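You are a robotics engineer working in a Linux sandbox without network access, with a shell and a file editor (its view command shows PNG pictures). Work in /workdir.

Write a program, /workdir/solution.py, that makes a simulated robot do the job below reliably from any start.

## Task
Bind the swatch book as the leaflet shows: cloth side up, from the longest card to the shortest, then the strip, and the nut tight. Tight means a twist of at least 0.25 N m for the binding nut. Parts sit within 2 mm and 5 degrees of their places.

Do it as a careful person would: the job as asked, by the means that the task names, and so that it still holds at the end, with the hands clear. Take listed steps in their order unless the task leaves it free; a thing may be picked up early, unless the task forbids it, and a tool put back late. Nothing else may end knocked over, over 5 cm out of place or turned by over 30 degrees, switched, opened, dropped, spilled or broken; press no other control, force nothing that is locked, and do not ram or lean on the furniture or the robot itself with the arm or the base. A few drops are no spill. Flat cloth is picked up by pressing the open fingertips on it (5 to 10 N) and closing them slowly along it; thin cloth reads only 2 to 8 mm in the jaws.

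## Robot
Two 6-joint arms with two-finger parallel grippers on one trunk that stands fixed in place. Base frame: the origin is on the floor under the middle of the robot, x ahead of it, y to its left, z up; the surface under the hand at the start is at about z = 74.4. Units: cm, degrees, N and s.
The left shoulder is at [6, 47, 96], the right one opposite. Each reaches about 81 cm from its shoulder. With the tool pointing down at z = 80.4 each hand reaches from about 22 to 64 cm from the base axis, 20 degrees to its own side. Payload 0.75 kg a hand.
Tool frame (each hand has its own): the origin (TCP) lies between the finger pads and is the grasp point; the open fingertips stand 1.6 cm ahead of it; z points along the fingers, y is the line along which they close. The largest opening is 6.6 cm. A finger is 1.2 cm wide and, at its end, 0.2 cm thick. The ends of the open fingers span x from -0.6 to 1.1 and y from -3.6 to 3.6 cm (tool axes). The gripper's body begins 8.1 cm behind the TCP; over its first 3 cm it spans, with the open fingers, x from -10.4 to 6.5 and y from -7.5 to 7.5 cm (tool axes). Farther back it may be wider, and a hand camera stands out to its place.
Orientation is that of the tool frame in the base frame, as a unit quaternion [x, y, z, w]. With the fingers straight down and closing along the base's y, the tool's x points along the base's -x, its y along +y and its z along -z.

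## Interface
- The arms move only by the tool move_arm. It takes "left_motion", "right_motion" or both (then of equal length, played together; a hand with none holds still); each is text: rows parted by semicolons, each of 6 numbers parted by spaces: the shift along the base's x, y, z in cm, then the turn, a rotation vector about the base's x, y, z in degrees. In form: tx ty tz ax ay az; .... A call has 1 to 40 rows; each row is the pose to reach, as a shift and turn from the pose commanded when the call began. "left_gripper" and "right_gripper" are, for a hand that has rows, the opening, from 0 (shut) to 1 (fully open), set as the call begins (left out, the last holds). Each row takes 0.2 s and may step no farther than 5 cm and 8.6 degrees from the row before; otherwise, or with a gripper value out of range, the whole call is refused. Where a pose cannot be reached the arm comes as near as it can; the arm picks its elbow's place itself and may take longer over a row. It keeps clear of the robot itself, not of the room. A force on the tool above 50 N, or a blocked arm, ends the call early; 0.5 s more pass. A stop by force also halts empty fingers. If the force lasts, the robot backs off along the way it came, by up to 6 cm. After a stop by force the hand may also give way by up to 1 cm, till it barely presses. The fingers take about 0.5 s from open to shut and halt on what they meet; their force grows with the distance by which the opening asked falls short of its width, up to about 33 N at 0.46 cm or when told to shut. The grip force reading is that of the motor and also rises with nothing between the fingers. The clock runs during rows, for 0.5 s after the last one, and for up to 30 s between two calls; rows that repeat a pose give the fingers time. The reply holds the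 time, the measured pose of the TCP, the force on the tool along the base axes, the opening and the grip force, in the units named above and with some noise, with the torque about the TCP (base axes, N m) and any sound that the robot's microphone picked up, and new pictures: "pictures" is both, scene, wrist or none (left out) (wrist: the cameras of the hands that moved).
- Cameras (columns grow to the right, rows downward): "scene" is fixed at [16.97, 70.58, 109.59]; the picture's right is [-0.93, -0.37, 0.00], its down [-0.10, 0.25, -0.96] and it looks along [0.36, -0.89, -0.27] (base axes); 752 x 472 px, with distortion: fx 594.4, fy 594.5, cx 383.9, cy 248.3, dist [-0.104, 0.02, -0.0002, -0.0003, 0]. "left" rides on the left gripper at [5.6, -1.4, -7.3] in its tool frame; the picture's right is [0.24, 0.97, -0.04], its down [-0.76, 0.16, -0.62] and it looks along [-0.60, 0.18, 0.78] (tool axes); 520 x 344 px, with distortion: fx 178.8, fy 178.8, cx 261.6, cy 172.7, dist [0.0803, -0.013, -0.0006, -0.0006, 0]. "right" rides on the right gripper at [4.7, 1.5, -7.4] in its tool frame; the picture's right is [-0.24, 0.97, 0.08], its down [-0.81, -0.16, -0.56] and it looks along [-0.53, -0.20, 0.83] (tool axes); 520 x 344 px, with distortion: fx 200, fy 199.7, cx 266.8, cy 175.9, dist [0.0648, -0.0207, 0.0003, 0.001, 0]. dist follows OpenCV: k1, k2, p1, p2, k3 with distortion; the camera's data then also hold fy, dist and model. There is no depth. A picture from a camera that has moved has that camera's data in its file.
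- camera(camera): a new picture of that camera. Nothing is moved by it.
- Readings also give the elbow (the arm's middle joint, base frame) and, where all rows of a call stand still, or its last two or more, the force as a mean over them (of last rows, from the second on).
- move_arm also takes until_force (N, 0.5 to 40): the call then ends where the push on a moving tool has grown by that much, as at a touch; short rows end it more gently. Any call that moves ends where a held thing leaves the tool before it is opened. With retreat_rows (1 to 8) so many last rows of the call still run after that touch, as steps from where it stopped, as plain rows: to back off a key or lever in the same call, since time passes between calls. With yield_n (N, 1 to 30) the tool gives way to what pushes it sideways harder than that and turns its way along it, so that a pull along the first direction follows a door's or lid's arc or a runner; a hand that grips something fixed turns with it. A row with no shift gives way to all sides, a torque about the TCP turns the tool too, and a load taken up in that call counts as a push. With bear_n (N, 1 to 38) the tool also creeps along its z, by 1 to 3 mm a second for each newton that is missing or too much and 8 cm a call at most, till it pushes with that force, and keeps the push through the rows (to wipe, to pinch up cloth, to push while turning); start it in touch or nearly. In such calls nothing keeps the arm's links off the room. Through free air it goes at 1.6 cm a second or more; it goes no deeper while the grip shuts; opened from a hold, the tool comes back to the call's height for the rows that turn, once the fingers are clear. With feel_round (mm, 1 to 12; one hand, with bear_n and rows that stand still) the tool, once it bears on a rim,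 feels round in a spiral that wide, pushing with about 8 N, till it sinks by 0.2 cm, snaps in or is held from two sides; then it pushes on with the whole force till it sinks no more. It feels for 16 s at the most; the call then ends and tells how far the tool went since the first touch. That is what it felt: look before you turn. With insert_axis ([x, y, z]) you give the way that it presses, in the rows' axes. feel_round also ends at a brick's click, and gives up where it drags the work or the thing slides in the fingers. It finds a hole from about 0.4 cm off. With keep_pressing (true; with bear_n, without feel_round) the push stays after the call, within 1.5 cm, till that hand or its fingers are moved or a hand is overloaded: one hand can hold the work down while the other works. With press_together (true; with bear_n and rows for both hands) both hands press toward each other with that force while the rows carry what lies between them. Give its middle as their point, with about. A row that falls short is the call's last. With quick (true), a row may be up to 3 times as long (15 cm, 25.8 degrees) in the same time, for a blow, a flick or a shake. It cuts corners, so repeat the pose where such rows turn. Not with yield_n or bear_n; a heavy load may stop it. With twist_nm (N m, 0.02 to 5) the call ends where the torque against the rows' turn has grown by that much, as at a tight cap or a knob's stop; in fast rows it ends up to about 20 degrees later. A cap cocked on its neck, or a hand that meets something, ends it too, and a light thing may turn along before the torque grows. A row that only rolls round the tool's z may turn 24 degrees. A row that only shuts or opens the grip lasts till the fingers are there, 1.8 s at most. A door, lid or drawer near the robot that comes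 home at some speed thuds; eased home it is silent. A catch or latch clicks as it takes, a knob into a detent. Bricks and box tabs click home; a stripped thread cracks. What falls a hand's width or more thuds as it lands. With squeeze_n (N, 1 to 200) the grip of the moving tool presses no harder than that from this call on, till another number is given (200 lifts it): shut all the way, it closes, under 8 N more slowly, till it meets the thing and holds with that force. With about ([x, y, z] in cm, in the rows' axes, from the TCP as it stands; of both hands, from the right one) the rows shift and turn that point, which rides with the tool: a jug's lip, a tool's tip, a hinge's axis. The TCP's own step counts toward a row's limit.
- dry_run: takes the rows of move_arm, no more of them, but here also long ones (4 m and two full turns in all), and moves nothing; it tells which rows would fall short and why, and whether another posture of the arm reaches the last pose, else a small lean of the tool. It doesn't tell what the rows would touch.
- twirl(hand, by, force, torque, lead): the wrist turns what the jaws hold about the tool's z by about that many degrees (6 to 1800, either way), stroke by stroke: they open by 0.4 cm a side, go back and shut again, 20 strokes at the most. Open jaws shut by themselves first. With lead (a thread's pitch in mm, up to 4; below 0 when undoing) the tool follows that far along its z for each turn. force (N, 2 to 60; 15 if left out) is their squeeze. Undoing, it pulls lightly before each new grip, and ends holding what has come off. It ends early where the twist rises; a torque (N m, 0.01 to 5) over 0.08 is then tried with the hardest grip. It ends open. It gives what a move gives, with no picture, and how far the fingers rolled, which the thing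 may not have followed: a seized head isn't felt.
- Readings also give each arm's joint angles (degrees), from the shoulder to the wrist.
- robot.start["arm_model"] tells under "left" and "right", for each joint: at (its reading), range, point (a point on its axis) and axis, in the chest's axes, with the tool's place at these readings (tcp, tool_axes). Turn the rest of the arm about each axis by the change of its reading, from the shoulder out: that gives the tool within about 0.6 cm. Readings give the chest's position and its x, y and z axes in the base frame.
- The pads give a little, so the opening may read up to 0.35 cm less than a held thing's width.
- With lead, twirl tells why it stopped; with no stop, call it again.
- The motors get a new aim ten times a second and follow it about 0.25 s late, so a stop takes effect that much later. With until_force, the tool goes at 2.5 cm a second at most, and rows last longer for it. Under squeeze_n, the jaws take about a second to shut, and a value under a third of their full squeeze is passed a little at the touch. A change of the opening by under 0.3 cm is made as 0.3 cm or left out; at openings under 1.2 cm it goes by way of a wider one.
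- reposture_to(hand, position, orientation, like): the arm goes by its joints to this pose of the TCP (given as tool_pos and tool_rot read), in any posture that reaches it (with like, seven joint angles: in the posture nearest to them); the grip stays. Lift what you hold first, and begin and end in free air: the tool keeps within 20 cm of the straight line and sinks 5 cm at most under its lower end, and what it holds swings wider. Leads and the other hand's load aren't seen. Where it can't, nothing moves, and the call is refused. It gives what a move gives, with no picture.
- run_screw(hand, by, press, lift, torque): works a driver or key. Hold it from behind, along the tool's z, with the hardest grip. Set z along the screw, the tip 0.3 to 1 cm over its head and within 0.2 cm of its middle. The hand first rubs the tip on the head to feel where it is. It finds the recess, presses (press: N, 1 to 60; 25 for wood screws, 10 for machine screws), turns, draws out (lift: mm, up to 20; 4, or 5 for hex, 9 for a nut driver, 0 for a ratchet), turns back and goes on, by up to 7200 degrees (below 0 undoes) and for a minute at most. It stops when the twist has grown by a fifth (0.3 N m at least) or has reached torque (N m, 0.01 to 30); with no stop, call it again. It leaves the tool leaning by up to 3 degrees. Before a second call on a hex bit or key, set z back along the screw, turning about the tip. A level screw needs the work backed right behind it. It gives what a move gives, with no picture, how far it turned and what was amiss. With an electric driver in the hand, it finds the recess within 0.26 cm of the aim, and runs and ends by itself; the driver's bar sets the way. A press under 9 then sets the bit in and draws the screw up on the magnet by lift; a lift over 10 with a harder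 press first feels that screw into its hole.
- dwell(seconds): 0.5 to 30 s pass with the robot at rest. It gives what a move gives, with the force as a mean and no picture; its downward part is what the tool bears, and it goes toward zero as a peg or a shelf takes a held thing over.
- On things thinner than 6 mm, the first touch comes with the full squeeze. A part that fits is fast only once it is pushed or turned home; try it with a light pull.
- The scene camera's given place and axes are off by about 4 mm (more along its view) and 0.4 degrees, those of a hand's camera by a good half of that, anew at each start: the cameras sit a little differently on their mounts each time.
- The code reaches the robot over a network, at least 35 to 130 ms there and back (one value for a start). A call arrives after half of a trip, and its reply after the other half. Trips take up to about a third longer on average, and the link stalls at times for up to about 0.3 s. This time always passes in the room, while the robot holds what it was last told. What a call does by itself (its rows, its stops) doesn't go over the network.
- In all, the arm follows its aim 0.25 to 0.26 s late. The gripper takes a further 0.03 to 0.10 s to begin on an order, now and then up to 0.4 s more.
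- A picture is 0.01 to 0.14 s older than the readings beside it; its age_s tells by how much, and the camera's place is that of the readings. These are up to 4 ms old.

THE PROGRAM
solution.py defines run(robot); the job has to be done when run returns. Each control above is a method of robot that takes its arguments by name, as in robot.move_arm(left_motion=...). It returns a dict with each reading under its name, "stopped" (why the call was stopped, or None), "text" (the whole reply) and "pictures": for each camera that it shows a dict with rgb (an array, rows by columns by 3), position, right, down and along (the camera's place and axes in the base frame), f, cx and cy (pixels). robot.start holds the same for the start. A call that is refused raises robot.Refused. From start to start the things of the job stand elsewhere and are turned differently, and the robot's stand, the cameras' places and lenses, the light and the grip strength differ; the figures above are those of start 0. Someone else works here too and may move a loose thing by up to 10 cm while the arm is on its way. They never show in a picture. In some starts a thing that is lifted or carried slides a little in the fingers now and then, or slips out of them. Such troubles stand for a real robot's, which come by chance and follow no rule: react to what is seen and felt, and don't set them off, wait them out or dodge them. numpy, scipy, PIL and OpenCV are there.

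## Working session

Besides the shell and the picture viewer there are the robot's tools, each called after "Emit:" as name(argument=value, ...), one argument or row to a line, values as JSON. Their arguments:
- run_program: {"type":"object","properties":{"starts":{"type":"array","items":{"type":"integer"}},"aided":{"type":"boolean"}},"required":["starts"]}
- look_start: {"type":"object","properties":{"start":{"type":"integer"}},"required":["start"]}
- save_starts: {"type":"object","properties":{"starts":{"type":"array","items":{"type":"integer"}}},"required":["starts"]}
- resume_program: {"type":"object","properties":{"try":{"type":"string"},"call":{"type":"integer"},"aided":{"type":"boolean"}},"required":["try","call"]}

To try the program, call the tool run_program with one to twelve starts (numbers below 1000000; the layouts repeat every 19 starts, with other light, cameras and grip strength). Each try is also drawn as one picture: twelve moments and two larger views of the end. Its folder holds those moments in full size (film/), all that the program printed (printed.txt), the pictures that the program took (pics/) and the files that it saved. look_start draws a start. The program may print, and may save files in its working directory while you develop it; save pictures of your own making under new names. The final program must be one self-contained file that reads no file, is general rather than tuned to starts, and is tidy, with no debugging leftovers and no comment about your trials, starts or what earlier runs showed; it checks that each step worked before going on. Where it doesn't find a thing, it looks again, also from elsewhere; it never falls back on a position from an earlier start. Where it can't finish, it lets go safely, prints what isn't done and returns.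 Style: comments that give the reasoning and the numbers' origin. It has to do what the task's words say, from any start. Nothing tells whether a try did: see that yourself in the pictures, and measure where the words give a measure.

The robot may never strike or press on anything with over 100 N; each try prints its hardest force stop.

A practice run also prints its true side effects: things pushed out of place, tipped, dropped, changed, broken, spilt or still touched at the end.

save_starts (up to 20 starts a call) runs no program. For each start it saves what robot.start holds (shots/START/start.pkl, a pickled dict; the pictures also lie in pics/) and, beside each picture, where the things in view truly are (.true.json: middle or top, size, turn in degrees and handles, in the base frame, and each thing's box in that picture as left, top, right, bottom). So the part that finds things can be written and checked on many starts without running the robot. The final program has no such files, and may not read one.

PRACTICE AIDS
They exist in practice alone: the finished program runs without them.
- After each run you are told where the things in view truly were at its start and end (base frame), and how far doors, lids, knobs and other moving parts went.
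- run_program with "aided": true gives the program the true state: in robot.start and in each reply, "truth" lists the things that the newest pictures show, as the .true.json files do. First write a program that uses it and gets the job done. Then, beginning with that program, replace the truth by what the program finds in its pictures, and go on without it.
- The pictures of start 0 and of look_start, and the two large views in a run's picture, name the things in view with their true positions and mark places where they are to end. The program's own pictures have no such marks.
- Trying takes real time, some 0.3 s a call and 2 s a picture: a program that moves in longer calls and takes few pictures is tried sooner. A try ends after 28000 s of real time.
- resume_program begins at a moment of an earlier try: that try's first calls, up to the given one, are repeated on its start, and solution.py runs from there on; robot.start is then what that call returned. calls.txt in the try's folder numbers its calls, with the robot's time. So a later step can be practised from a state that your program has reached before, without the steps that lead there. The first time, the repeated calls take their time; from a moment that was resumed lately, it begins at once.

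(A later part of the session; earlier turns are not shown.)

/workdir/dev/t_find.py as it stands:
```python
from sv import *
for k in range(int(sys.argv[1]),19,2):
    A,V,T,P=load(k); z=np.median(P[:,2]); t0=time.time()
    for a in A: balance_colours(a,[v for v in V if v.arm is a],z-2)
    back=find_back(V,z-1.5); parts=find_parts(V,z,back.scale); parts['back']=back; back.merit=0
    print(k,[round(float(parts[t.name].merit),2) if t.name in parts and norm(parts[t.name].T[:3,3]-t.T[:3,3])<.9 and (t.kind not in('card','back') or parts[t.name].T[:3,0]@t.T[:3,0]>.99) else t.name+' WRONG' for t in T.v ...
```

```bash
cd /workdir && sed -n 1,400p src/p7.py
```

```text
# ---------------------------------------------------------------------------------------------------------------------
# The job

# Poses (x, y, z, turn, lean) from which the left hand sees its half of the reach; the right hand's are mirrored. The
# last three are lower and turned, which tells the errors of the wrist's joints apart.
SURVEY = ((26, 36, 96, 0, 0), (40, 38, 96, 0, 0), (49, 26, 96, 0, 12), (46, 10, 95, -15, 15), (36, 0, 94, 0, 0),
          (24, 10, 94, 0, 0), (38, 14, 88, 60, 15), (36, 18, 88, -80, -15), (40, 20, 89, -160, 0))
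SQUEEZE = 20  # enough to carry the longest card level by its head
# Twists of the nut: clear of the torque's noise of 0.04; what the task asks for; and that with half as much to spare.
SNUG, TIGHT, FIRM = .12, .25, .38
LONG, SHORT = 120 * DEG, 30 * DEG  # strokes for a loose nut and for a snug one
HOLD_FORCE = 14  # FIRM needs 2.6 N of friction at the tail: a push of 9 N with poor pads, and 5 N lost in the joints


class Job:
    def __init__(self, robot):
        self.robot = robot
        self.arms = [Arm(robot, name) for name in ('right', 'left')]
        self.arm = self.arms[0]  # the one at work
        self.back, self.table = None, None
        self.loose = {}  # the parts not yet on the book, by name
        self.undone = ORDER + ['tightening']
        # Of the nut: whether its last stroke met a twist, the torques while it ran freely, and the twists after that.
        self.snug, self.frictions, self.twists = False, [], []

    # Moving about

    @staticmethod
    def parked(arm):
        return at(24, 34 * arm.side, 96) @ DOWN

    def rise(self, arm, height=8):
        """Bring the fingertips to a height over the table. At 8 cm a sagging card still clears the post."""
        gap = self.table.z + height + TIP - arm.tool[2, 3] if self.table else 0
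        if gap > 1:
            arm.move(at(z=gap) @ arm.tool, step=1.5)

    def travel(self, arm, goal, height=8, **options):
        """Go over everything on the table to a pose."""
        self.rise(arm, height)
        gap = max(self.table.z + height + TIP - goal[2, 3], 0)
        arm.swing(at(z=gap) @ goal, **options)
        if gap:
            arm.move(goal)

    def park(self, arm):
        if norm((arm.tool - self.parked(arm))[:3, 3]) > 3:
            self.rise(arm)
            arm.swing(self.parked(arm))

    def use(self, arm):
        """One arm works at a time; the other waits aside."""
        self.park(self.other(arm))
        self.arm = arm

    def other(self, arm):
        return self.arms[arm is self.arms[0]]

    # Looking

    def survey(self, shift=0.):
        """Pictures of the whole table. A shift gives other points of view."""
        views = []
        for arm in self.arms:
            self.use(arm)
            self.rise(arm)
            for x, y, z, yaw, lean in SURVEY:
                arm.move(at(x + shift, (y - shift) * arm.side, z, yaw * arm.side * DEG) @ pitch(-lean * DEG) @ DOWN,
                         opening=OPENING)
                views.append(arm.look())
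        return views

    def set_up(self):
        """Calibrate the arms on the scene itself, then find the parts and the room on the table."""
        views = [View(arm, self.robot.start['pictures'][arm.name]) for arm in self.arms]
        for arm in self.arms:
            arm.reposture(self.parked(arm))
        views += self.survey()
        for arm in self.arms:
            find_fingers(arm, [v for v in views if v.arm is arm])
        # Most features are on the cards and their rests, so that is the median height.
        z = np.median(calibrate(self.arms, views, match_views(views, TABLE_GUESS + REST))[:, 2])
        for arm in self.arms:
            balance_colours(arm, [v for v in views if v.arm is arm], z - REST - THICK['card'])
        for shift in (0, 3, -3):
            views += self.survey(shift) if shift else []
            self.back = find_back(views, z - REST)
            found = find_parts(views, z, self.back.scale) if self.back else {}
            if len(found) == len(ORDER):
                self.loose = {name: found[name] for name in ORDER}
                self.table = Table(views, self.back, self.others(self.back))
                for part in self.others(None):
                    part.colour = colour_of(part, part.T, views)
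                return
        raise Hopeless('not all parts were found')

    def others(self, part):
        return [other for other in [self.back, *self.loose.values()] if other is not part]

    def track(self, part, view):
        """Bring a lying part's pose up to date, unless it is hidden. One picture tells little about its height."""
        if part is self.back:
            part.T = at(z=self.table.z + part.thick - part.T[2, 3]) @ part.T
        if view.sees(apply(part.T, part.edges(apply(inv(part.T), view.eye))[:, :3])).mean() < .12:
            print('  hidden', part.name)  #DBG
            return
        T, share = refit(part, part.T, [view], LYING)
        print('  track', part.name, six(inv(part.T) @ T)[[0, 1, 2, 5]], '%.2f' % share)  #DBG
        # What is found far from a loose part's place may be its neighbour, if their rest was moved.
        if share < FOUND or part is not self.back and norm((T - part.T)[:3, 3]) > 1.2:
            snap(part.name + ' lost', view, [part])  #DBG
            raise Lost(part)
        part.T = squared(T)

    def in_hand(self, part):
        """Measure how the part sits in the fingers. Returns the view, with what the part hides ruled out."""
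        view = self.arm.look()
        # Between the pads it can slide along x and z and swing about y. The nut is too small to show a tilt.
        spread = [.2, .1, .2, .002, .002, 1e-4] if part.kind == 'nut' else [.3, .1, .2, .02, .1, .03]
        T, share = refit(part, view.tool @ part.held, [view], spread, view.tool @ at(PAD, 0, 1))
        print('  hand', six(inv(view.tool @ part.held) @ T), '%.2f' % share, self.arm.width)  #DBG
        if share < FOUND:
            snap(part.name + ' not in hand', view, [part])  #DBG
            raise Failed('the %s is not seen in the hand' % part.name)
        part.T, part.held = T, inv(view.tool) @ T
        view.hide(part.corners(), 4)
        return view

    def look_round(self, point):
        """Pictures of a place from four sides, as near to that as the better placed arm gets."""
        arm = min(self.arms, key=lambda a: norm(a.shoulder - point) - 6 * (a is self.arm))
        self.use(arm)
        outward = point - arm.shoulder
        centre = at(*point[:2], self.table.z + 14, np.arctan2(outward[1], outward[0]) + 40 * DEG * arm.side)
        views = []
        for x, y in ((-7, -6), (-7, 6), (0, 5), (0, -5)):
            self.travel(arm, centre @ at(x, y) @ pitch(-12 * DEG) @ DOWN, opening=OPENING)
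            views.append(arm.look())
        return views

    def perches(self, part):
        """Poses of a part that has fallen onto the post: seated, or caught by the side pins with its tail down."""
        back = self.back
        gap = (POST_HEIGHT - CATCH if part.kind == 'nut' else PIN_HEIGHT) * back.scale - back.stack
        tilt = np.arctan(gap / part.tail) * (part.kind == 'card')
        seat = back.T @ at(z=back.stack + part.thick)
        return [seat] + [seat @ at(z=gap, yaw=yaw * DEG) @ pitch(tilt) for yaw in range(-60, 61, 10)]

    def locate(self, views):
        """Bring all poses up to date. Returns the parts that these views don't show."""
        missing, seen = self.others(None), None
        for anywhere in (False, True):
            for part in missing[:]:
                taken = [other.T for other in self.loose.values() if other not in missing]
                if not anywhere:
                    T = best_match(part, [part.T], views, taken, .65)
                elif part is self.back:
                    T = find_book(part, views, self.table.z + part.thick)
                else:
                    seen = seen or all_sightings(views, self.table.z + REST, part.scale)
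                    guesses = [part.T] + self.perches(part) + sighted_poses(part, seen, views, taken)
                    T = best_match(part, guesses, views, taken, .5)
                if anywhere: print('search', part.name, T is not None and six(T), '%.2f' % getattr(part, 'share', 0))  #DBG
                if T is not None:
                    part.T = T
                    missing.remove(part)
                    if anywhere: snap(part.name + ' found', nearest_views(views, T[:3, 3])[0], [part])  #DBG
        return missing

    def search(self, part):
        """After a mishap, find a part and all else anew: a rest may have been moved with all that lies on it."""
        views = self.look_round(part.T[:3, 3])
        for shift in (0, 3, -3):
            views += self.survey(shift)
            missing = self.locate(views)
            if part not in missing and self.back not in missing:
                self.table.update(views, self.back, self.others(self.back))
                return
        raise Hopeless('the %s is nowhere to be seen' % missing[0].name)

    # Handling

    def floor(self, part, points):
        """The height of what lies under a part at these points."""
        bottom = part.corners()[:, 2].min()
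        tops = [bottom if bottom < self.table.z + .3 else self.table.z]
        under = [(other, other.T) for other in self.others(part)]
        under += [(layer, self.back.T @ at(z=layer.height)) for layer in self.back.layers]
        return max(tops + [T[2, 3] for other, T in under
                           if other.gap(points, T).min() < .5 and T[2, 3] < part.T[2, 3] - .2])

    def pick(self, part, G):
        """Come down on a part in steps, measuring it anew at each, and shut the fingers on it."""
        arm, (width, opening) = self.arm, span(part, G)
        self.travel(arm, at(z=6) @ part.T @ G, opening=opening)
        for height in (3, 1.9 if part is self.back else 1.4):
            self.track(part, arm.look())
            arm.move(at(z=height) @ part.T @ G)
        self.track(part, arm.look())
        snap(part.name + ' hover', View(arm, arm.reply['pictures'][arm.name]), [part])  #DBG
        # Where a card lies flat on something, the fingertips stop just over that and then press on it lightly.
        goal = part.T @ G
        tips = fingertips(goal, width)
        lack = max(self.floor(part, tips) - tips[:, 2].min() - .15, 0) * (part.kind == 'card')
        goal = at(z=lack) @ goal
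        arm.settle(at(z=.35) @ goal, (.2, .1, .2), 3)
        arm.move(goal, step=1, learn=False)
        print('  err', six(inv(goal) @ arm.tool)[:3], arm.reply[arm.name + '_force'], 'lack %.2f' % lack)  #DBG
        if arm.tool[2, 3] > goal[2, 3] + .45:  # more than the arm ever trails in free air
            part.snags += list(fingertips(goal, opening))
            raise Failed('the fingers did not get down beside the ' + part.name)
        arm.grip(0, 6, squeeze_n=SQUEEZE)
        if not width - .4 < arm.width < width + .3:  # the pads give by up to 0.35 cm
            part.snags += list(fingertips(goal, opening)[:1])
            raise Failed('the fingers missed the ' + part.name)
        part.held = inv(arm.tool) @ part.T

    def lift(self, part):
        self.arm.move(at(z=5) @ self.arm.tool, step=1.5)
        self.in_hand(part)
        snap(part.name + ' lifted', View(self.arm, self.arm.reply['pictures'][self.arm.name]), [part])  #DBG

    def let_go(self, part):
        self.arm.grip(self.arm.width + .9)
        part.held = None
        self.arm.move(at(z=5) @ self.arm.tool, step=1.5)

    def lay(self, part, T):
        """Put a held part down on the table. Unseen in the hand, it is taken to sit as it last did."""
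        arm = self.arm
        self.travel(arm, at(z=5) @ T @ inv(part.held), 12 if part is self.back else 8)  # the back's tail hangs low
        with suppress(Failed):
            self.in_hand(part)
        goal = T @ inv(part.held)
        goal = at(z=max(self.table.z - fingertips(goal, arm.width)[:, 2].min(), 0)) @ goal
        arm.move(at(z=1.5) @ goal)
        arm.move(at(z=.05) @ goal, step=.5, learn=False)
        part.T = at(*(arm.tool @ part.held)[:2, 3], T[2, 3], yaw_of(arm.tool @ part.held))
        self.let_go(part)

    def over_post(self, part, seat, z, x=0.):
        """The tool's pose that has the held part's underside z over the tip of the post."""
        return self.back.T @ at(x, 0, z) @ seat @ inv(part.held)

    def above(self, part, seat):
        """How far the held part's underside is over the tip of the post."""
        return (inv(self.back.T @ seat) @ self.arm.tool @ part.held)[2, 3]

    def sight(self, part):
        """Measure the held part and the book in one picture, so that the camera's errors cancel."""
        self.track(self.back, self.in_hand(part))

    def thread(self, part, seat):
        """Peck at the post till the middle hole takes it. The soft arm bears a miss with under 10 N.

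        Force readings are too coarse to feel a miss, but the height tells it. Before each peck the part is held 2 cm
        short of the post, where it doesn't hide the book's head.
        """
        arm = self.arm
        self.travel(arm, self.over_post(part, seat, 2.5, -4))
        self.sight(part)
        x, shifts = 0, cycle((0, .17, -.17))
        for _ in range(8):
            arm.move(self.over_post(part, seat, .9, -2))
            self.sight(part)
            arm.move(self.over_post(part, seat, .7, x))
            arm.settle(self.over_post(part, seat, .3, x), (.07, .07, .2), 4)
            for depth in (-.5, -.9):
                arm.move(self.over_post(part, seat, depth, x), step=.25, learn=False)
                print('  peck', (inv(self.back.T @ seat) @ arm.tool @ part.held)[:3, 3], arm.reply[arm.name + '_force'])  #DBG
                if not -.5 < self.above(part, seat) < -.1:  # plainly on, or plainly not
                    break
            self.sight(part)
            snap(part.name + ' pecked', View(arm, arm.reply['pictures'][arm.name]), [part, self.back]); compare(self, part)  #DBG
            if self.nut_holds(part) if part.kind == 'nut' else self.on_post(part) and self.above(part, seat) < -.45:
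                return
            # A miss that looks like a hit is the camera's error. It looks along the book, so try before and beyond.
            if norm(apply(inv(self.back.T), part.T[:3, 3])[:2] - (x, 0)) < .14:
                x = next(shifts)
            arm.move(at(z=.9 - self.above(part, seat)) @ arm.tool, learn=False)
        raise Failed('the %s did not go onto the post' % part.name)

    def nut_holds(self, nut):
        """Pull lightly: a nut that has caught the thread takes the book's head along."""
        arm, back, low = self.arm, self.back, self.arm.tool
        arm.move(at(z=1.2) @ low, step=.3, learn=False)
        view, rise = arm.look(), arm.tool[2, 3] - low[2, 3]
        view.hide(nut.corners(view.tool @ nut.held), 4)
        lifted = at(*(arm.tool - low)[:3, 3]) @ back.T @ pitch(rise / back.tail)
        fits = [refit(back, T, [view], [.2, .2, .2, .004, .02, .02]) for T in (back.T, lifted)]
        T = max(fits, key=lambda f: f[1])[0]
        print('  pull %.2f' % rise, six(inv(back.T) @ T), np.array([f[1] for f in fits])); compare(self, nut)  #DBG
        if T[2, 3] - back.T[2, 3] < rise / 2:
            return False
        arm.move(at(z=-rise) @ arm.tool, step=.3, learn=False)
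        return True

    def lower(self, part, seat):
        """Slide a part down the post and over the side pins, till the fingertips nearly meet the stack."""
        arm = self.arm
        overhang = max(part.thick, -fingertips(inv(part.held), arm.width)[:, 2].min())
        end = self.back.stack + overhang + .2 - seat[2, 3]
        start = self.above(part, seat)
        for z in np.linspace(start, end, int(max(start - end, 0) / .9) + 2)[1:]:
            for _ in range(4):
                arm.move(self.over_post(part, seat, z), step=.4, learn=False)
                print('  down %.2f %.2f' % (z, self.above(part, seat) - z))  #DBG
                if self.above(part, seat) < z + .4:
                    break
                # It has come down on the side pins: ease off and line it up again.
                arm.move(self.over_post(part, seat, min(self.above(part, seat) + .3, -.5)), learn=False)
                self.sight(part)

    def on_post(self, part):
        return part is not self.back and norm((part.T - self.back.T)[:2, 3]) < .6

    def seated(self, part):
        """Whether a part is on the post and lies square on the layer under it. The nut is still to be run down."""
        off = inv(self.back.T @ at(z=self.back.stack + part.thick)) @ part.T
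        turn, tilt = yaw_of(off), tilt_of(off)
        if part.kind == 'strip':
            # It fits either way round, and being narrow its tilt is measured only to some degrees.
            turn, tilt = wrap(2 * turn) / 2, tilt / 2
        print('  seat', six(off))  #DBG
        # The height may be off by the task's 2 mm and 2 mm of measuring.
        return self.on_post(part) and (part.kind == 'nut' or off[2, 3] < .4 and max(tilt, abs(turn)) < 5 * DEG)

    def inspect(self, part):
        """Measure the book and a part just put on it. Two pictures 5 cm apart give the heights."""
        arm, back = self.arm, self.back
        if part.kind == 'nut':
            self.travel(arm, at(z=5) @ self.round_nut(arm, part, 0) @ at(-3), opening=OPENING)
        views = [arm.look()]
        arm.move(at(-2, 4.5 * arm.side, 1) @ arm.tool)
        views.append(arm.look())
        tilt = .01 if part.kind == 'nut' else .1
        T, share = refit(part, part.T, views, [.3, .3, .3, tilt, tilt, tilt])
        print('  inspect %.2f' % share)  #DBG
        if share < FOUND:
            raise Lost(part)
        part.T = T
        for view in views:
            view.hide(part.corners(), 3)
        T, share = refit(back, back.T, views, [.3, .3, .1, .004, .004, .05])
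        snap(part.name + ' seat', views[0], [part, back])  #DBG
        if share < FOUND:
            raise Lost(back)
        back.T = level(T)
        compare(self, part)  #DBG

    def get_clear(self, part):
        """Free the hand: what it holds is left on the post if it is over the tip, and else put on the table."""
        arm, back = self.arm, self.back
        arm.grip(None)
        if part.held is not None:
            part.T = arm.tool @ part.held
            threaded = self.on_post(part) and self.above(part, seats(part, back)[0]) < -.2
            if threaded or arm.width < .15:
                part.held = None
        if part.held is None:
            arm.grip(max(arm.width + .9, 2))
        self.rise(arm, 10)
        # A stop leaves the aims uncertain.
        for each in self.arms:
            each.reposture(each.reading)
        if part.held is not None:
            self.put_down(part)

    def put_down(self, part):
        """Lay a held part on a near and roomy place."""
        others = self.others(part)
        places = self.table.places(part, others)
        tools = places @ inv(part.held)
        costs = (self.arm.strain(tools) + self.table.crowding(tools, others)
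                 + tightness(self.table.clearance(part, places, others)) + norm(places[:, :3, 3] - part.T[:3, 3]) / 30)
        self.lay(part, places[costs.argmin()])

    def take(self, part, place=None):
        """Plan a part's way to the post or to a place, and pick it up for the first leg of that way.

        Returns where on the table that leg ends, if it does, and else the number of the seat to make for.
        """
        others = self.others(part)
        routes = Routes(part, others, self.arms, self.table)
        ending = ending_costs(routes, self.back) if place is None else routes.effort(place[None], [])
        cost, arm, G, via, goal = routes.best(ending, others)
        print(part.name, 'leg %.1f' % cost, arm.name, six(G @ FLIP), via is not None and six(via), 'call', len(self.robot.log))  #DBG
        if cost > UNREACHABLE:
            raise Failed('the %s is out of reach' % part.name)
        self.use(arm)
        self.pick(part, G)
        return via, goal

    def shift_book(self, place):
        """One leg of the back's way to its work place. Tells whether it is there."""
        via, _ = self.take(self.back, place)
        self.lift(self.back)
        self.lay(self.back, place if via is None else via)
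```

```bash
cd /workdir && sed -n 400,700p src/p7.py
```

```text
        self.lay(self.back, place if via is None else via)
        return via is None

    def add(self, part):
        """One leg of a part's way onto the book. Tells whether it is seated."""
        if self.on_post(part) and self.seated(part):
            return True
        via, goal = self.take(part)
        if self.on_post(part):  # it hangs there askew and needs only to be lowered
            seat = min(seats(part, self.back), key=lambda T: norm(rotvec(inv(self.back.T @ T) @ part.T)))
        else:
            self.lift(part)
            if via is not None:
                self.lay(part, via)
                return False
            seat = seats(part, self.back)[goal]
            self.thread(part, seat)
        if part.kind == 'nut':
            part.T = self.arm.tool @ part.held
        else:
            self.lower(part, seat)
            part.T = self.back.T @ at(0, 0, self.back.stack + part.thick, yaw_of(seat))
        self.let_go(part)
        self.inspect(part)
        return self.seated(part)

    def persist(self, part, step):
        """Repeat a step till it tells that it is through. After a mishap, find again whatever may have moved."""
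        mishap = False
        for _ in range(12):
            try:
                if mishap:
                    self.get_clear(part)
                    self.search(part)
                    mishap = False
                if step(part):
                    return
            except (Failed, self.robot.Refused) as error:
                print('Trying again:', error)
                tell(self.robot, 'swatch', 'binding'); print('call', len(self.robot.log))  #DBG
                mishap = True
        self.get_clear(part)
        raise Hopeless('the %s could not be dealt with' % part.name)

    # The nut

    def hold_book(self, helper):
        """Press the shut fingertips on the book's tail so that it can't turn with the nut."""
        options, costs = holds(self.back, self.back.T[None], helper, self.other(helper), self.table)
        H = options[costs.argmin()]
        print('hold %.1f' % costs.min(), six(H @ FLIP))  #DBG
        self.use(helper)
        self.travel(helper, at(z=4) @ self.back.T @ H, opening=0)
        self.track(self.back, helper.look())
        helper.settle(at(z=1) @ self.back.T @ H, (.2, .2, .2))
        for z in np.arange(-.4, -2, -.3):
            goal = at(z=z) @ self.back.T @ H
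            helper.move(goal, step=.3, learn=False)
            print('  press', z, helper.tool[:3, 3] - goal[:3, 3], helper.reply[helper.name + '_force'])  #DBG
            if helper.reply[helper.name + '_force'][2] > HOLD_FORCE:
                break
        # The table would be 0.7 cm lower.
        if not -.25 < (helper.tool - self.back.T @ H)[2, 3] < .8:
            raise Failed('the holding hand did not meet the book')

    def stroke_starts(self, arm, nut):
        """The rolls at which long and short strokes begin. Both keep the motor block away from the holding hand."""
        step = 15 * DEG
        rolls, long, short = np.arange(-11, 12) * step, round(LONG / step), round(SHORT / step)
        q = arm.joints_for(self.back.T @ at(z=nut.height) @ grasp(nut))
        tools = np.array([arm.true_pose(np.r_[q[:5], roll]) for roll in rolls])
        apart = norm(apply(tools, HAND)[:, :, None] - apply(self.other(arm).tool, HAND)).min((1, 2))
        merit = apart - self.table.crowding(tools, [])
        i = np.argmax([merit[i:i + long + 1].min() for i in range(len(rolls) - long)])
        # A tight nut rolls out between pads that slip, unless that way lies along the book, where it is held.
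        across = np.abs(tools[:, :3, 1] @ self.back.T[:3, 0])
        j = np.argmax([min(*merit[min(i, j):max(i + long, j + short) + 1], 6) - 5 * across[j + short // 2]
                       for j in range(len(rolls) - short)])
        print('  rolls', rolls[[i, j]] / DEG, merit.round(), '%.2f' % across[j + 1])  #DBG
        return rolls[i], rolls[j]

    def round_nut(self, arm, nut, roll):
        """The tool's pose with the fingers round the nut and the wrist at this roll."""
        T = self.back.T @ at(z=nut.height)
        return T @ grasp(nut, turn=arm.joints_for(T @ grasp(nut))[5] - roll)

    def grip_nut(self, arm, nut, roll):
        """Roll the open hand back, see that the book is still held, and take the nut with the hardest grip."""
        helper = self.other(arm)
        arm.roll(roll - arm.q[5])
        view = arm.look()
        view.hide(np.r_[apply(helper.tool, HAND), fingertips(helper.tool, 0)], 3)
        self.track(self.back, view)
        print('  holder', apply(inv(self.back.T) @ helper.tool, [PAD, 0, TIP]))  #DBG
        if abs(apply(inv(self.back.T) @ helper.tool, [PAD, 0, TIP])[1]) > HALF * self.back.scale - .2:
            raise Failed('the book slides from under the holding hand')
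        # Strokes about one fixed axis centre a loose nut by themselves; a hand that followed it would walk the book
        # away. A snug nut is taken anew each time, with the middle of the pads.
        goal = self.round_nut(arm, nut, roll) @ at(-PAD / 2 * self.snug)
        nut.T = self.back.T @ at(z=nut.height); print('  off', apply(inv(goal), arm.tool[:3, 3]), six(self.back.T)[[0, 1, 5]]); (self.snug or not self.frictions) and snap('stroke', view, [self.back])  #DBG
        if np.any(np.abs(apply(inv(goal), arm.tool[:3, 3])) > (.15 if self.snug else .45, .45, .25)):
            arm.settle(goal, (.12, .12, .12), 4)
            arm.relax()
            print('  settled', apply(inv(goal), arm.tool[:3, 3])); compare(self, nut)  #DBG
        arm.grip(0, 2, squeeze_n=200)
        if abs(arm.width - span(nut, FLIP)[0]) > .45:
            raise Failed('the fingers missed the nut')

    def spin(self, arm, nut):
        """A long stroke. Near the strip it goes by quarters. Returns the twist beyond the wrist's own friction."""
        steps = 1 if nut.height > self.back.stack + .4 else 4
        for _ in range(steps):
            self.frictions.append(arm.roll(LONG / steps))
            nut.height = max(nut.height - PITCH * LONG / steps / (2 * np.pi), self.back.stack)
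            twist = self.frictions[-1] - np.median(self.frictions)
            if twist > SNUG:
                break
        print('  spin', np.array(self.frictions[-steps:]) - np.median(self.frictions), '%.2f' % np.median(self.frictions), arm.width)  #DBG
        return twist

    def wrench(self, arm):
        """A short stroke. Slipping pads catch and let go by turns, so its twist is that of its two best readings."""
        twists = [0]
        for _ in range(6):
            twists.append(arm.roll(SHORT / 6) - np.median(self.frictions))
            twist = np.mean(sorted(twists)[-2:])
            if twist >= FIRM:
                break
        print('  twists', np.array(twists[1:]), arm.width, nut_angle(self.robot))  #DBG
        self.twists.append(twist)
        return twist

    def run_down(self, arm, nut):
        """Turn the nut clockwise, stroke by stroke, till it is tight."""
        (long, short), opening = self.stroke_starts(arm, nut), span(nut, FLIP)[1]
        arm.roll(long - arm.q[5])
        self.travel(arm, at(z=2.5) @ self.round_nut(arm, nut, long), opening=opening)
        # The thread has room for about 7 turns. The limits allow for several times the strokes that those take.
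        while len(self.frictions) < 100 and len(self.twists) < 16:
            self.grip_nut(arm, nut, short if self.snug else long)
            self.snug = (self.wrench(arm) if self.snug else self.spin(arm, nut)) > SNUG
            arm.grip(opening, 1 + self.snug)
            if sum(twist >= FIRM for twist in self.twists) >= 2:
                return
            if sum(twist >= SNUG for twist in self.twists) >= 6:
                break
        # The pads slip before the nut is firm. Brisk strokes get a little more out of its flats.
        for _ in range(4):
            self.grip_nut(arm, nut, short)
            arm.roll(SHORT)
            print('  twists brisk', arm.width, nut_angle(self.robot))  #DBG
            arm.grip(opening, 2)
        if sum(twist >= TIGHT for twist in self.twists) < 2:
            raise Hopeless('the nut does not get tight')

    def tighten(self, back):
        """Screw the nut down while the other hand holds the book. Tells whether it is seen to sit on the strip."""
        nut = back.layers[-1]
        arm = min(self.arms, key=lambda a: screwing_cost(back, back.T[None], a, self.other(a), self.table)[0])
        try:
            self.hold_book(self.other(arm))
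            self.run_down(arm, nut)
        finally:
            arm.grip(span(nut, FLIP)[1])
            self.park(arm)
            self.use(arm)
        nut.T = back.T @ at(z=nut.height)
        self.inspect(nut)
        print('  nut over strip %.2f' % (nut.T[2, 3] - back.T[2, 3] - back.stack))  #DBG
        return self.on_post(nut) and nut.T[2, 3] < back.T[2, 3] + back.stack + .4

    def run(self):
        self.set_up()
        back = self.back
        place = work_place(back, self.others(back), self.arms, self.table)
        if not np.allclose(place, back.T):
            self.persist(back, lambda _: self.shift_book(place))
        for name in ORDER:
            part = self.loose[name]
            part.height = part.thick + ((POST_HEIGHT - CATCH) * back.scale if name == 'nut' else back.stack)
            self.persist(part, self.add)
            back.layers.append(self.loose.pop(name))
            self.undone.remove(name)
        self.persist(back, self.tighten)

    def withdraw(self):
        """Put down whatever is still held and take both hands away."""
        for part in self.others(None):
            if part.held is not None:
                with suppress(Failed, self.robot.Refused):
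                    self.get_clear(part)
        for arm in (self.arm, self.other(self.arm)):
            with suppress(Failed, self.robot.Refused):
                self.park(arm)


def run(robot):
    job = Job(robot)
    try:
        job.run()
        print('The swatch book is bound.')
    except Exception as error:  # whatever it was, the hands must still let go safely
        if not isinstance(error, (Hopeless, Failed, robot.Refused)): import traceback; print(traceback.format_exc())  #DBG
        print('Stopped: %s. Not done: %s.' % (error, ', '.join(job.undone)))
    job.withdraw()
```

```bash
cd /workdir && for s in 68 69; do echo == $s; sed -n '/^hold/,$p' runs/033_start$s/log.txt | grep -v -E '^\s+(track|hidden)' | cut -c1-170 | tail -70; done
```

```text
== 68
 true [0. 0.03 4.52] seen [0. 0. 4.62] book [-0.22 -0.05 -0.17]
 spin [0.05] 0.12 2.49
 holder [-14.97 0.11 0.76]
 off [ 0.48 -0.02 -0.12] [ 28.07 -6.78 141.15]
 settled [-0.12 0.01 -0.12]
 true [ 0.01 -0.1 4.52] seen [-0. 0. 4.59] book [-0.18 -0. -0.17]
 spin [ 0.03 0.08 -0.01 0.06] 0.13 2.49
 holder [-14.87 0.02 0.81]
 off [ 0.44 0.02 -0.06] [ 27.81 -7.28 142.94]
 spin [ 0.01 0.02 -0.02 -0. ] 0.13 2.46
 holder [-14.98 0.14 0.77]
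 off [ 0.2 0.2 -0.13] [ 27.95 -6.93 141.98]
 spin [-0. 0.04 0.03 -0. ] 0.13 2.49
 holder [-14.95 0.1 0.76]
 off [ 0.11 0.02 -0.29] [ 27.96 -6.96 141.87]
 settled [-0.01 0.04 0.16]
 true [ 0.03 -0.09 4.42] seen [-0. 0. 4.49] book [-0.1 0.03 -0.17]
 spin [ 0.05 -0.02 0.05 -0.03] 0.13 2.49
 holder [-14.91 0.1 0.76]
 off [ 0.23 0.01 -0.03] [ 27.85 -7.17 142.78]
 spin [ 0.03 -0.04 0.01 0.03] 0.14 2.49
 holder [-14.94 0.13 0.77]
 off [0.04 0.08 0.01] [ 27.85 -7.12 142.75]
 spin [-0.04 0.01 0.03 0.13] 0.14 2.49
 holder [-14.99 0.27 0.75]
 off [ 0.35 0.2 -0.09] [ 27.89 -6.98 142.77]
 settled [0.07 0.03 0.12]
 true [-0.04 -0.01 4.32] seen [-0. 0. 4.41] book [-0.18 0. -0.16]
 twists [0.07 0.12 0.18 0.15 0.19 0.28] 2.44 angle before 274
 holder [-15.03 0.24 0.7 ]
 off [ 0.24 -0.07 -0.09] [ 27.89 -6.92 142.48]
 settled [0.03 0.06 0.09]
 true [-0.04 -0.01 4.32] seen [ 0. -0. 4.41] book [-0.18 0.07 -0.1 ]
 twists [0.22 0.23 0.33 0.36 0.35 0.36] 2.46 angle before 298
 holder [-15.02 0.29 0.76]
 off [ 0.16 0.07 -0.03] [ 28.03 -6.75 141.82]
 settled [ 0.1 -0.02 0.14]
 true [0.03 0.05 4.32] seen [-0. 0. 4.41] book [-0.22 0.03 -0.16]
 twists [ 0.34 0.3 0.19 0.17 -0. 0.21] 2.44 angle before 324
 holder [-15.04 0.27 0.72]
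 off [ 0.3 0.27 -0.01] [ 28.26 -6.46 140.3 ]
 settled [-0.06 -0.08 0.09]
 true [0.01 0.04 4.32] seen [0. 0. 4.41] book [-0.18 0.02 -0.13]
 twists [0.41 0.4 ] 2.46 angle before 326
 holder [-15.08 0.3 0.75]
 off [ 0.16 0.15 -0.08] [ 28.42 -6.2 139.3 ]
 settled [ 0.06 -0.06 0.12]
 true [0. 0.03 4.32] seen [0. 0. 4.41] book [-0.2 0.07 -0.16]
 twists [0.17 0.28 0.37 0.37 0.3 0.19] 2.52 angle before 331
 holder [-15.12 0.34 0.78]
 off [0.01 0.45 0.01] [ 28.83 -5.7 136.98]
 settled [-0.07 0.02 0.15]
 true [-0.09 -0.05 4.32] seen [ 0. -0. 4.41] book [-0.07 0.08 -0.19]
 twists [0.09 0.01 0.21 0.33 0.28 0.28] 2.52 angle before 337
 holder [-15.15 0.3 0.73]
 off [-0.02 0.05 0.21] [ 29.06 -5.44 135.5 ]
 twists brisk 2.49 angle before 337
 holder [-15.16 0.29 0.74]
 off [0.04 0.18 0.19] [ 29.03 -5.45 135.61]
 twists brisk 2.49 angle before 342
 holder [-15.18 0.29 0.75]
 off [-0.07 0.12 0.1 ] [ 28.99 -5.47 135.76]
 twists brisk 2.49 angle before 342
 holder [-15.18 0.31 0.75]
 off [ 0.03 -0.05 0.09] [ 28.91 -5.55 136.26]
 twists brisk 2.49 angle before 343
 inspect 0.71
 true [ 0.05 -0.07 4.32] seen [-0.11 0.01 4.01] book [-0.14 0.03 -0.02]
 nut over strip -0.19
The swatch book is bound.
== 69
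 off [ 0.11 0.04 -0.27] [31.59 3.42 88.07]
 settled [-0.01 -0.03 0.07]
 true [ 0. -0.08 4.33] seen [0. 0. 4.42] book [0.17 0.12 0.12]
 spin [0.04] 0.08 2.3
 holder [-14.31 0.11 0.61]
 off [ 0.13 -0.25 0.05] [31.23 3.46 89.85]
 spin [-0.05] 0.08 2.3
 holder [-14.34 0.18 0.62]
 off [ 0.11 -0.03 -0.08] [31.42 3.49 89.33]
 spin [-0.01] 0.08 2.3
 holder [-14.32 0.15 0.62]
 off [ 0.21 -0.03 -0.1 ] [31.48 3.47 88.96]
 spin [-0.02] 0.07 2.27
 holder [-14.34 0.1 0.62]
 off [ 0.06 0.04 -0.17] [31.54 3.48 88.54]
 spin [ 0.04 -0.01 -0. 0. ] 0.07 2.29
 holder [-14.34 0.14 0.62]
 off [ 0.18 -0.12 -0.19] [31.43 3.48 89.16]
 spin [ 0.08 -0. 0.06 -0. ] 0.07 2.27
 holder [-14.33 0.15 0.62]
 off [ 0.12 -0. -0.22] [31.59 3.47 88.53]
 spin [-0.03 0.03 0.03 0.02] 0.08 2.27
 holder [-14.34 0.09 0.66]
 off [ 0.07 -0.01 -0.23] [31.52 3.48 88.59]
 spin [-0.01 0.02 -0. -0.01] 0.07 2.27
 holder [-14.35 0.14 0.62]
 off [ 0.08 -0.17 -0.2 ] [31.43 3.5 89.13]
 spin [ 0.03 0.02 -0.03 -0.01] 0.07 2.27
 holder [-14.37 0.08 0.63]
 off [ 0.1 -0.16 -0.25] [31.36 3.52 89.19]
 spin [ 0.06 -0. 0. 0.1 ] 0.07 2.27
 holder [-14.36 0.03 0.61]
 off [ 0.15 -0.13 -0.3 ] [31.42 3.51 88.74]
 settled [-0.11 -0.05 0.11]
 true [-0. 0.02 4.03] seen [0. 0. 4.08] book [0.09 0.11 0.13]
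 spin [-0. 0. 0.1 0.21] 0.07 2.27
 holder [-14.38 0.02 0.61]
 off [ 0.05 -0.14 -0.02] [31.41 3.52 88.76]
 twists [0.28 0.32 0.35 0.36 0.33 0.37] 2.29 angle before 177
 holder [-14.39 0.03 0.62]
 off [-0.09 -0.12 0.04] [31.61 3.53 88. ]
 twists [0.27 0.21 0.16 0. 0.16 0.38] 2.27 angle before 203
 holder [-14.38 0. 0.61]
 off [-0.11 -0.11 0.03] [31.68 3.52 87.6 ]
 twists [0.43 0.3 0.28 0.22 0.02 0.15] 2.27 angle before 203
 holder [-14.38 0.05 0.62]
 off [-0.06 -0.02 0.02] [31.73 3.52 87.56]
 twists [0.34 0.38 0.32 0.23 0.07 0.11] 2.29 angle before 209
 holder [-14.39 0.02 0.62]
 off [-0.01 0.06 0.02] [31.72 3.53 87.49]
 twists [0.32 0.38 0.29 0.15 0.12 0.08] 2.27 angle before 211
 holder [-14.38 0. 0.61]
 off [ 0.02 -0.2 0.01] [31.51 3.52 88.27]
 twists [0.21 0.42 0.32 0.19 0.08 0.09] 2.29 angle before 212
 holder [-14.41 0. 0.69]
 off [-0.15 -0.06 -0.02] [31.7 3.54 87.51]
 twists brisk 2.3 angle before 212
 holder [-14.42 0.04 0.61]
 off [-0.02 0.1 -0.03] [31.72 3.55 87.57]
 twists brisk 2.3 angle before 216
 holder [-14.39 0.03 0.63]
 off [-0.03 -0.08 -0.04] [31.61 3.53 88. ]
 twists brisk 2.3 angle before 217
 holder [-14.4 0.03 0.62]
 off [-0.09 0.04 -0.03] [31.7 3.54 87.63]
 twists brisk 2.3 angle before 216
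 inspect 0.71
 true [0. 0.05 4.03] seen [-0.02 -0.03 3.86] book [0.03 0.17 0.18]
 nut over strip -0.03
The swatch book is bound.
```

```bash
cd /workdir && grep -H "Trying again" runs/0{28,29,30,31,32,33}_*/log.txt | cut -c1-140; cd dev; (time python3 t_find.py 0) 2>&1 | tail -14 | cut -c1-200 & (python3 t_find.py 1 2>&1 | tail -10 | cut -c1-200); wait
```

```text
runs/028_start0/log.txt:Trying again: stopped in row 6 (right hand): the held thing left the tool; the commanded pose is now the measured on
runs/029_start11/log.txt:Trying again: the back is not where it was
runs/029_start5/log.txt:Trying again: stopped in row 5 (right hand): the held thing left the tool; the commanded pose is now the measured on
runs/030_start14/log.txt:Trying again: the back is not where it was
runs/030_start3/log.txt:Trying again: the back is not where it was
runs/030_start3/log.txt:Trying again: the back is not where it was
runs/030_start8/log.txt:Trying again: the fingers did not get down beside the nut
runs/031_start15/log.txt:Trying again: the fingers did not get down beside the nut
runs/031_start16/log.txt:Trying again: the book slides from under the holding hand
runs/031_start3/log.txt:Trying again: stopped in row 6 (right hand): the held thing left the tool; the commanded pose is now the measured on
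runs/032_start58/log.txt:Trying again: stopped in row 6 (right hand): the held thing left the tool; the commanded pose is now the measured o
runs/032_start59/log.txt:Trying again: the back is not where it was
runs/032_start59/log.txt:Trying again: the card 5 did not go onto the post
runs/032_start62/log.txt:Trying again: the back is not where it was
runs/032_start65/log.txt:Trying again: the fingers did not get down beside the nut
runs/032_start67/log.txt:Trying again: the nut is not where it was
runs/032_start67/log.txt:Trying again: the back is not where it was
runs/032_start68/log.txt:Trying again: the card 1 is not where it was
runs/032_start68/log.txt:Trying again: the card 3 is not where it was
runs/032_start68/log.txt:Trying again: the card 4 is not where it was
runs/032_start68/log.txt:Trying again: the card 4 is not where it was
runs/032_start68/log.txt:Trying again: the card 6 is not where it was
runs/032_start68/log.txt:Trying again: the card 6 is not where it was
back [(0.23, np.float64(0.986))]
10 [0.0, 1.02, 0.93, 0.97, 1.08, 0.87, 1.16, 0.92, 0.79] 11s
back [(0.24, np.float64(0.973))]
12 [0.0, 1.05, 0.7, 0.83, 1.02, 0.87, 1.18, 0.89, 0.83] 13s
back [(0.19, np.float64(1.053))]
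14 [0.0, 0.91, 0.82, 1.06, 0.98, 0.99, 1.1, 0.93, 0.88] 13s
back [(0.31, np.float64(0.945))]
16 [0.0, 1.06, 0.87, 1.09, 1.12, 0.99, 1.25, 0.86, 0.82] 15s
back [(0.15, np.float64(1.06))]
18 [0.0, 1.02, 0.92, 0.97, 1.02, 1.01, 1.19, 0.95, 0.89] 11s

real	2m7.379s
user	1m59.688s
sys	0m1.338s
back [(0.22, np.float64(0.926))]
9 [0.0, 1.15, 0.94, 1.1, 1.13, 1.15, 1.21, 0.93, 0.82] 18s
back [(0.3, np.float64(1.051))]
11 [0.0, 1.15, 1.0, 1.08, 1.13, 1.05, 1.22, 0.89, 0.88] 23s
back [(0.15, np.float64(0.928))]
13 [0.0, 0.89, 0.88, 0.79, 0.98, 0.85, 1.19, 0.93, 0.93] 12s
back [(0.23, np.float64(0.929))]
15 [0.0, 0.99, 0.88, 1.1, 1.13, 0.69, 1.2, 0.91, 0.87] 14s
back [(0.18, np.float64(1.067))]
17 [0.0, 1.15, 0.97, 0.92, 1.18, 0.85, 1.27, 0.86, 0.87] 13s
```

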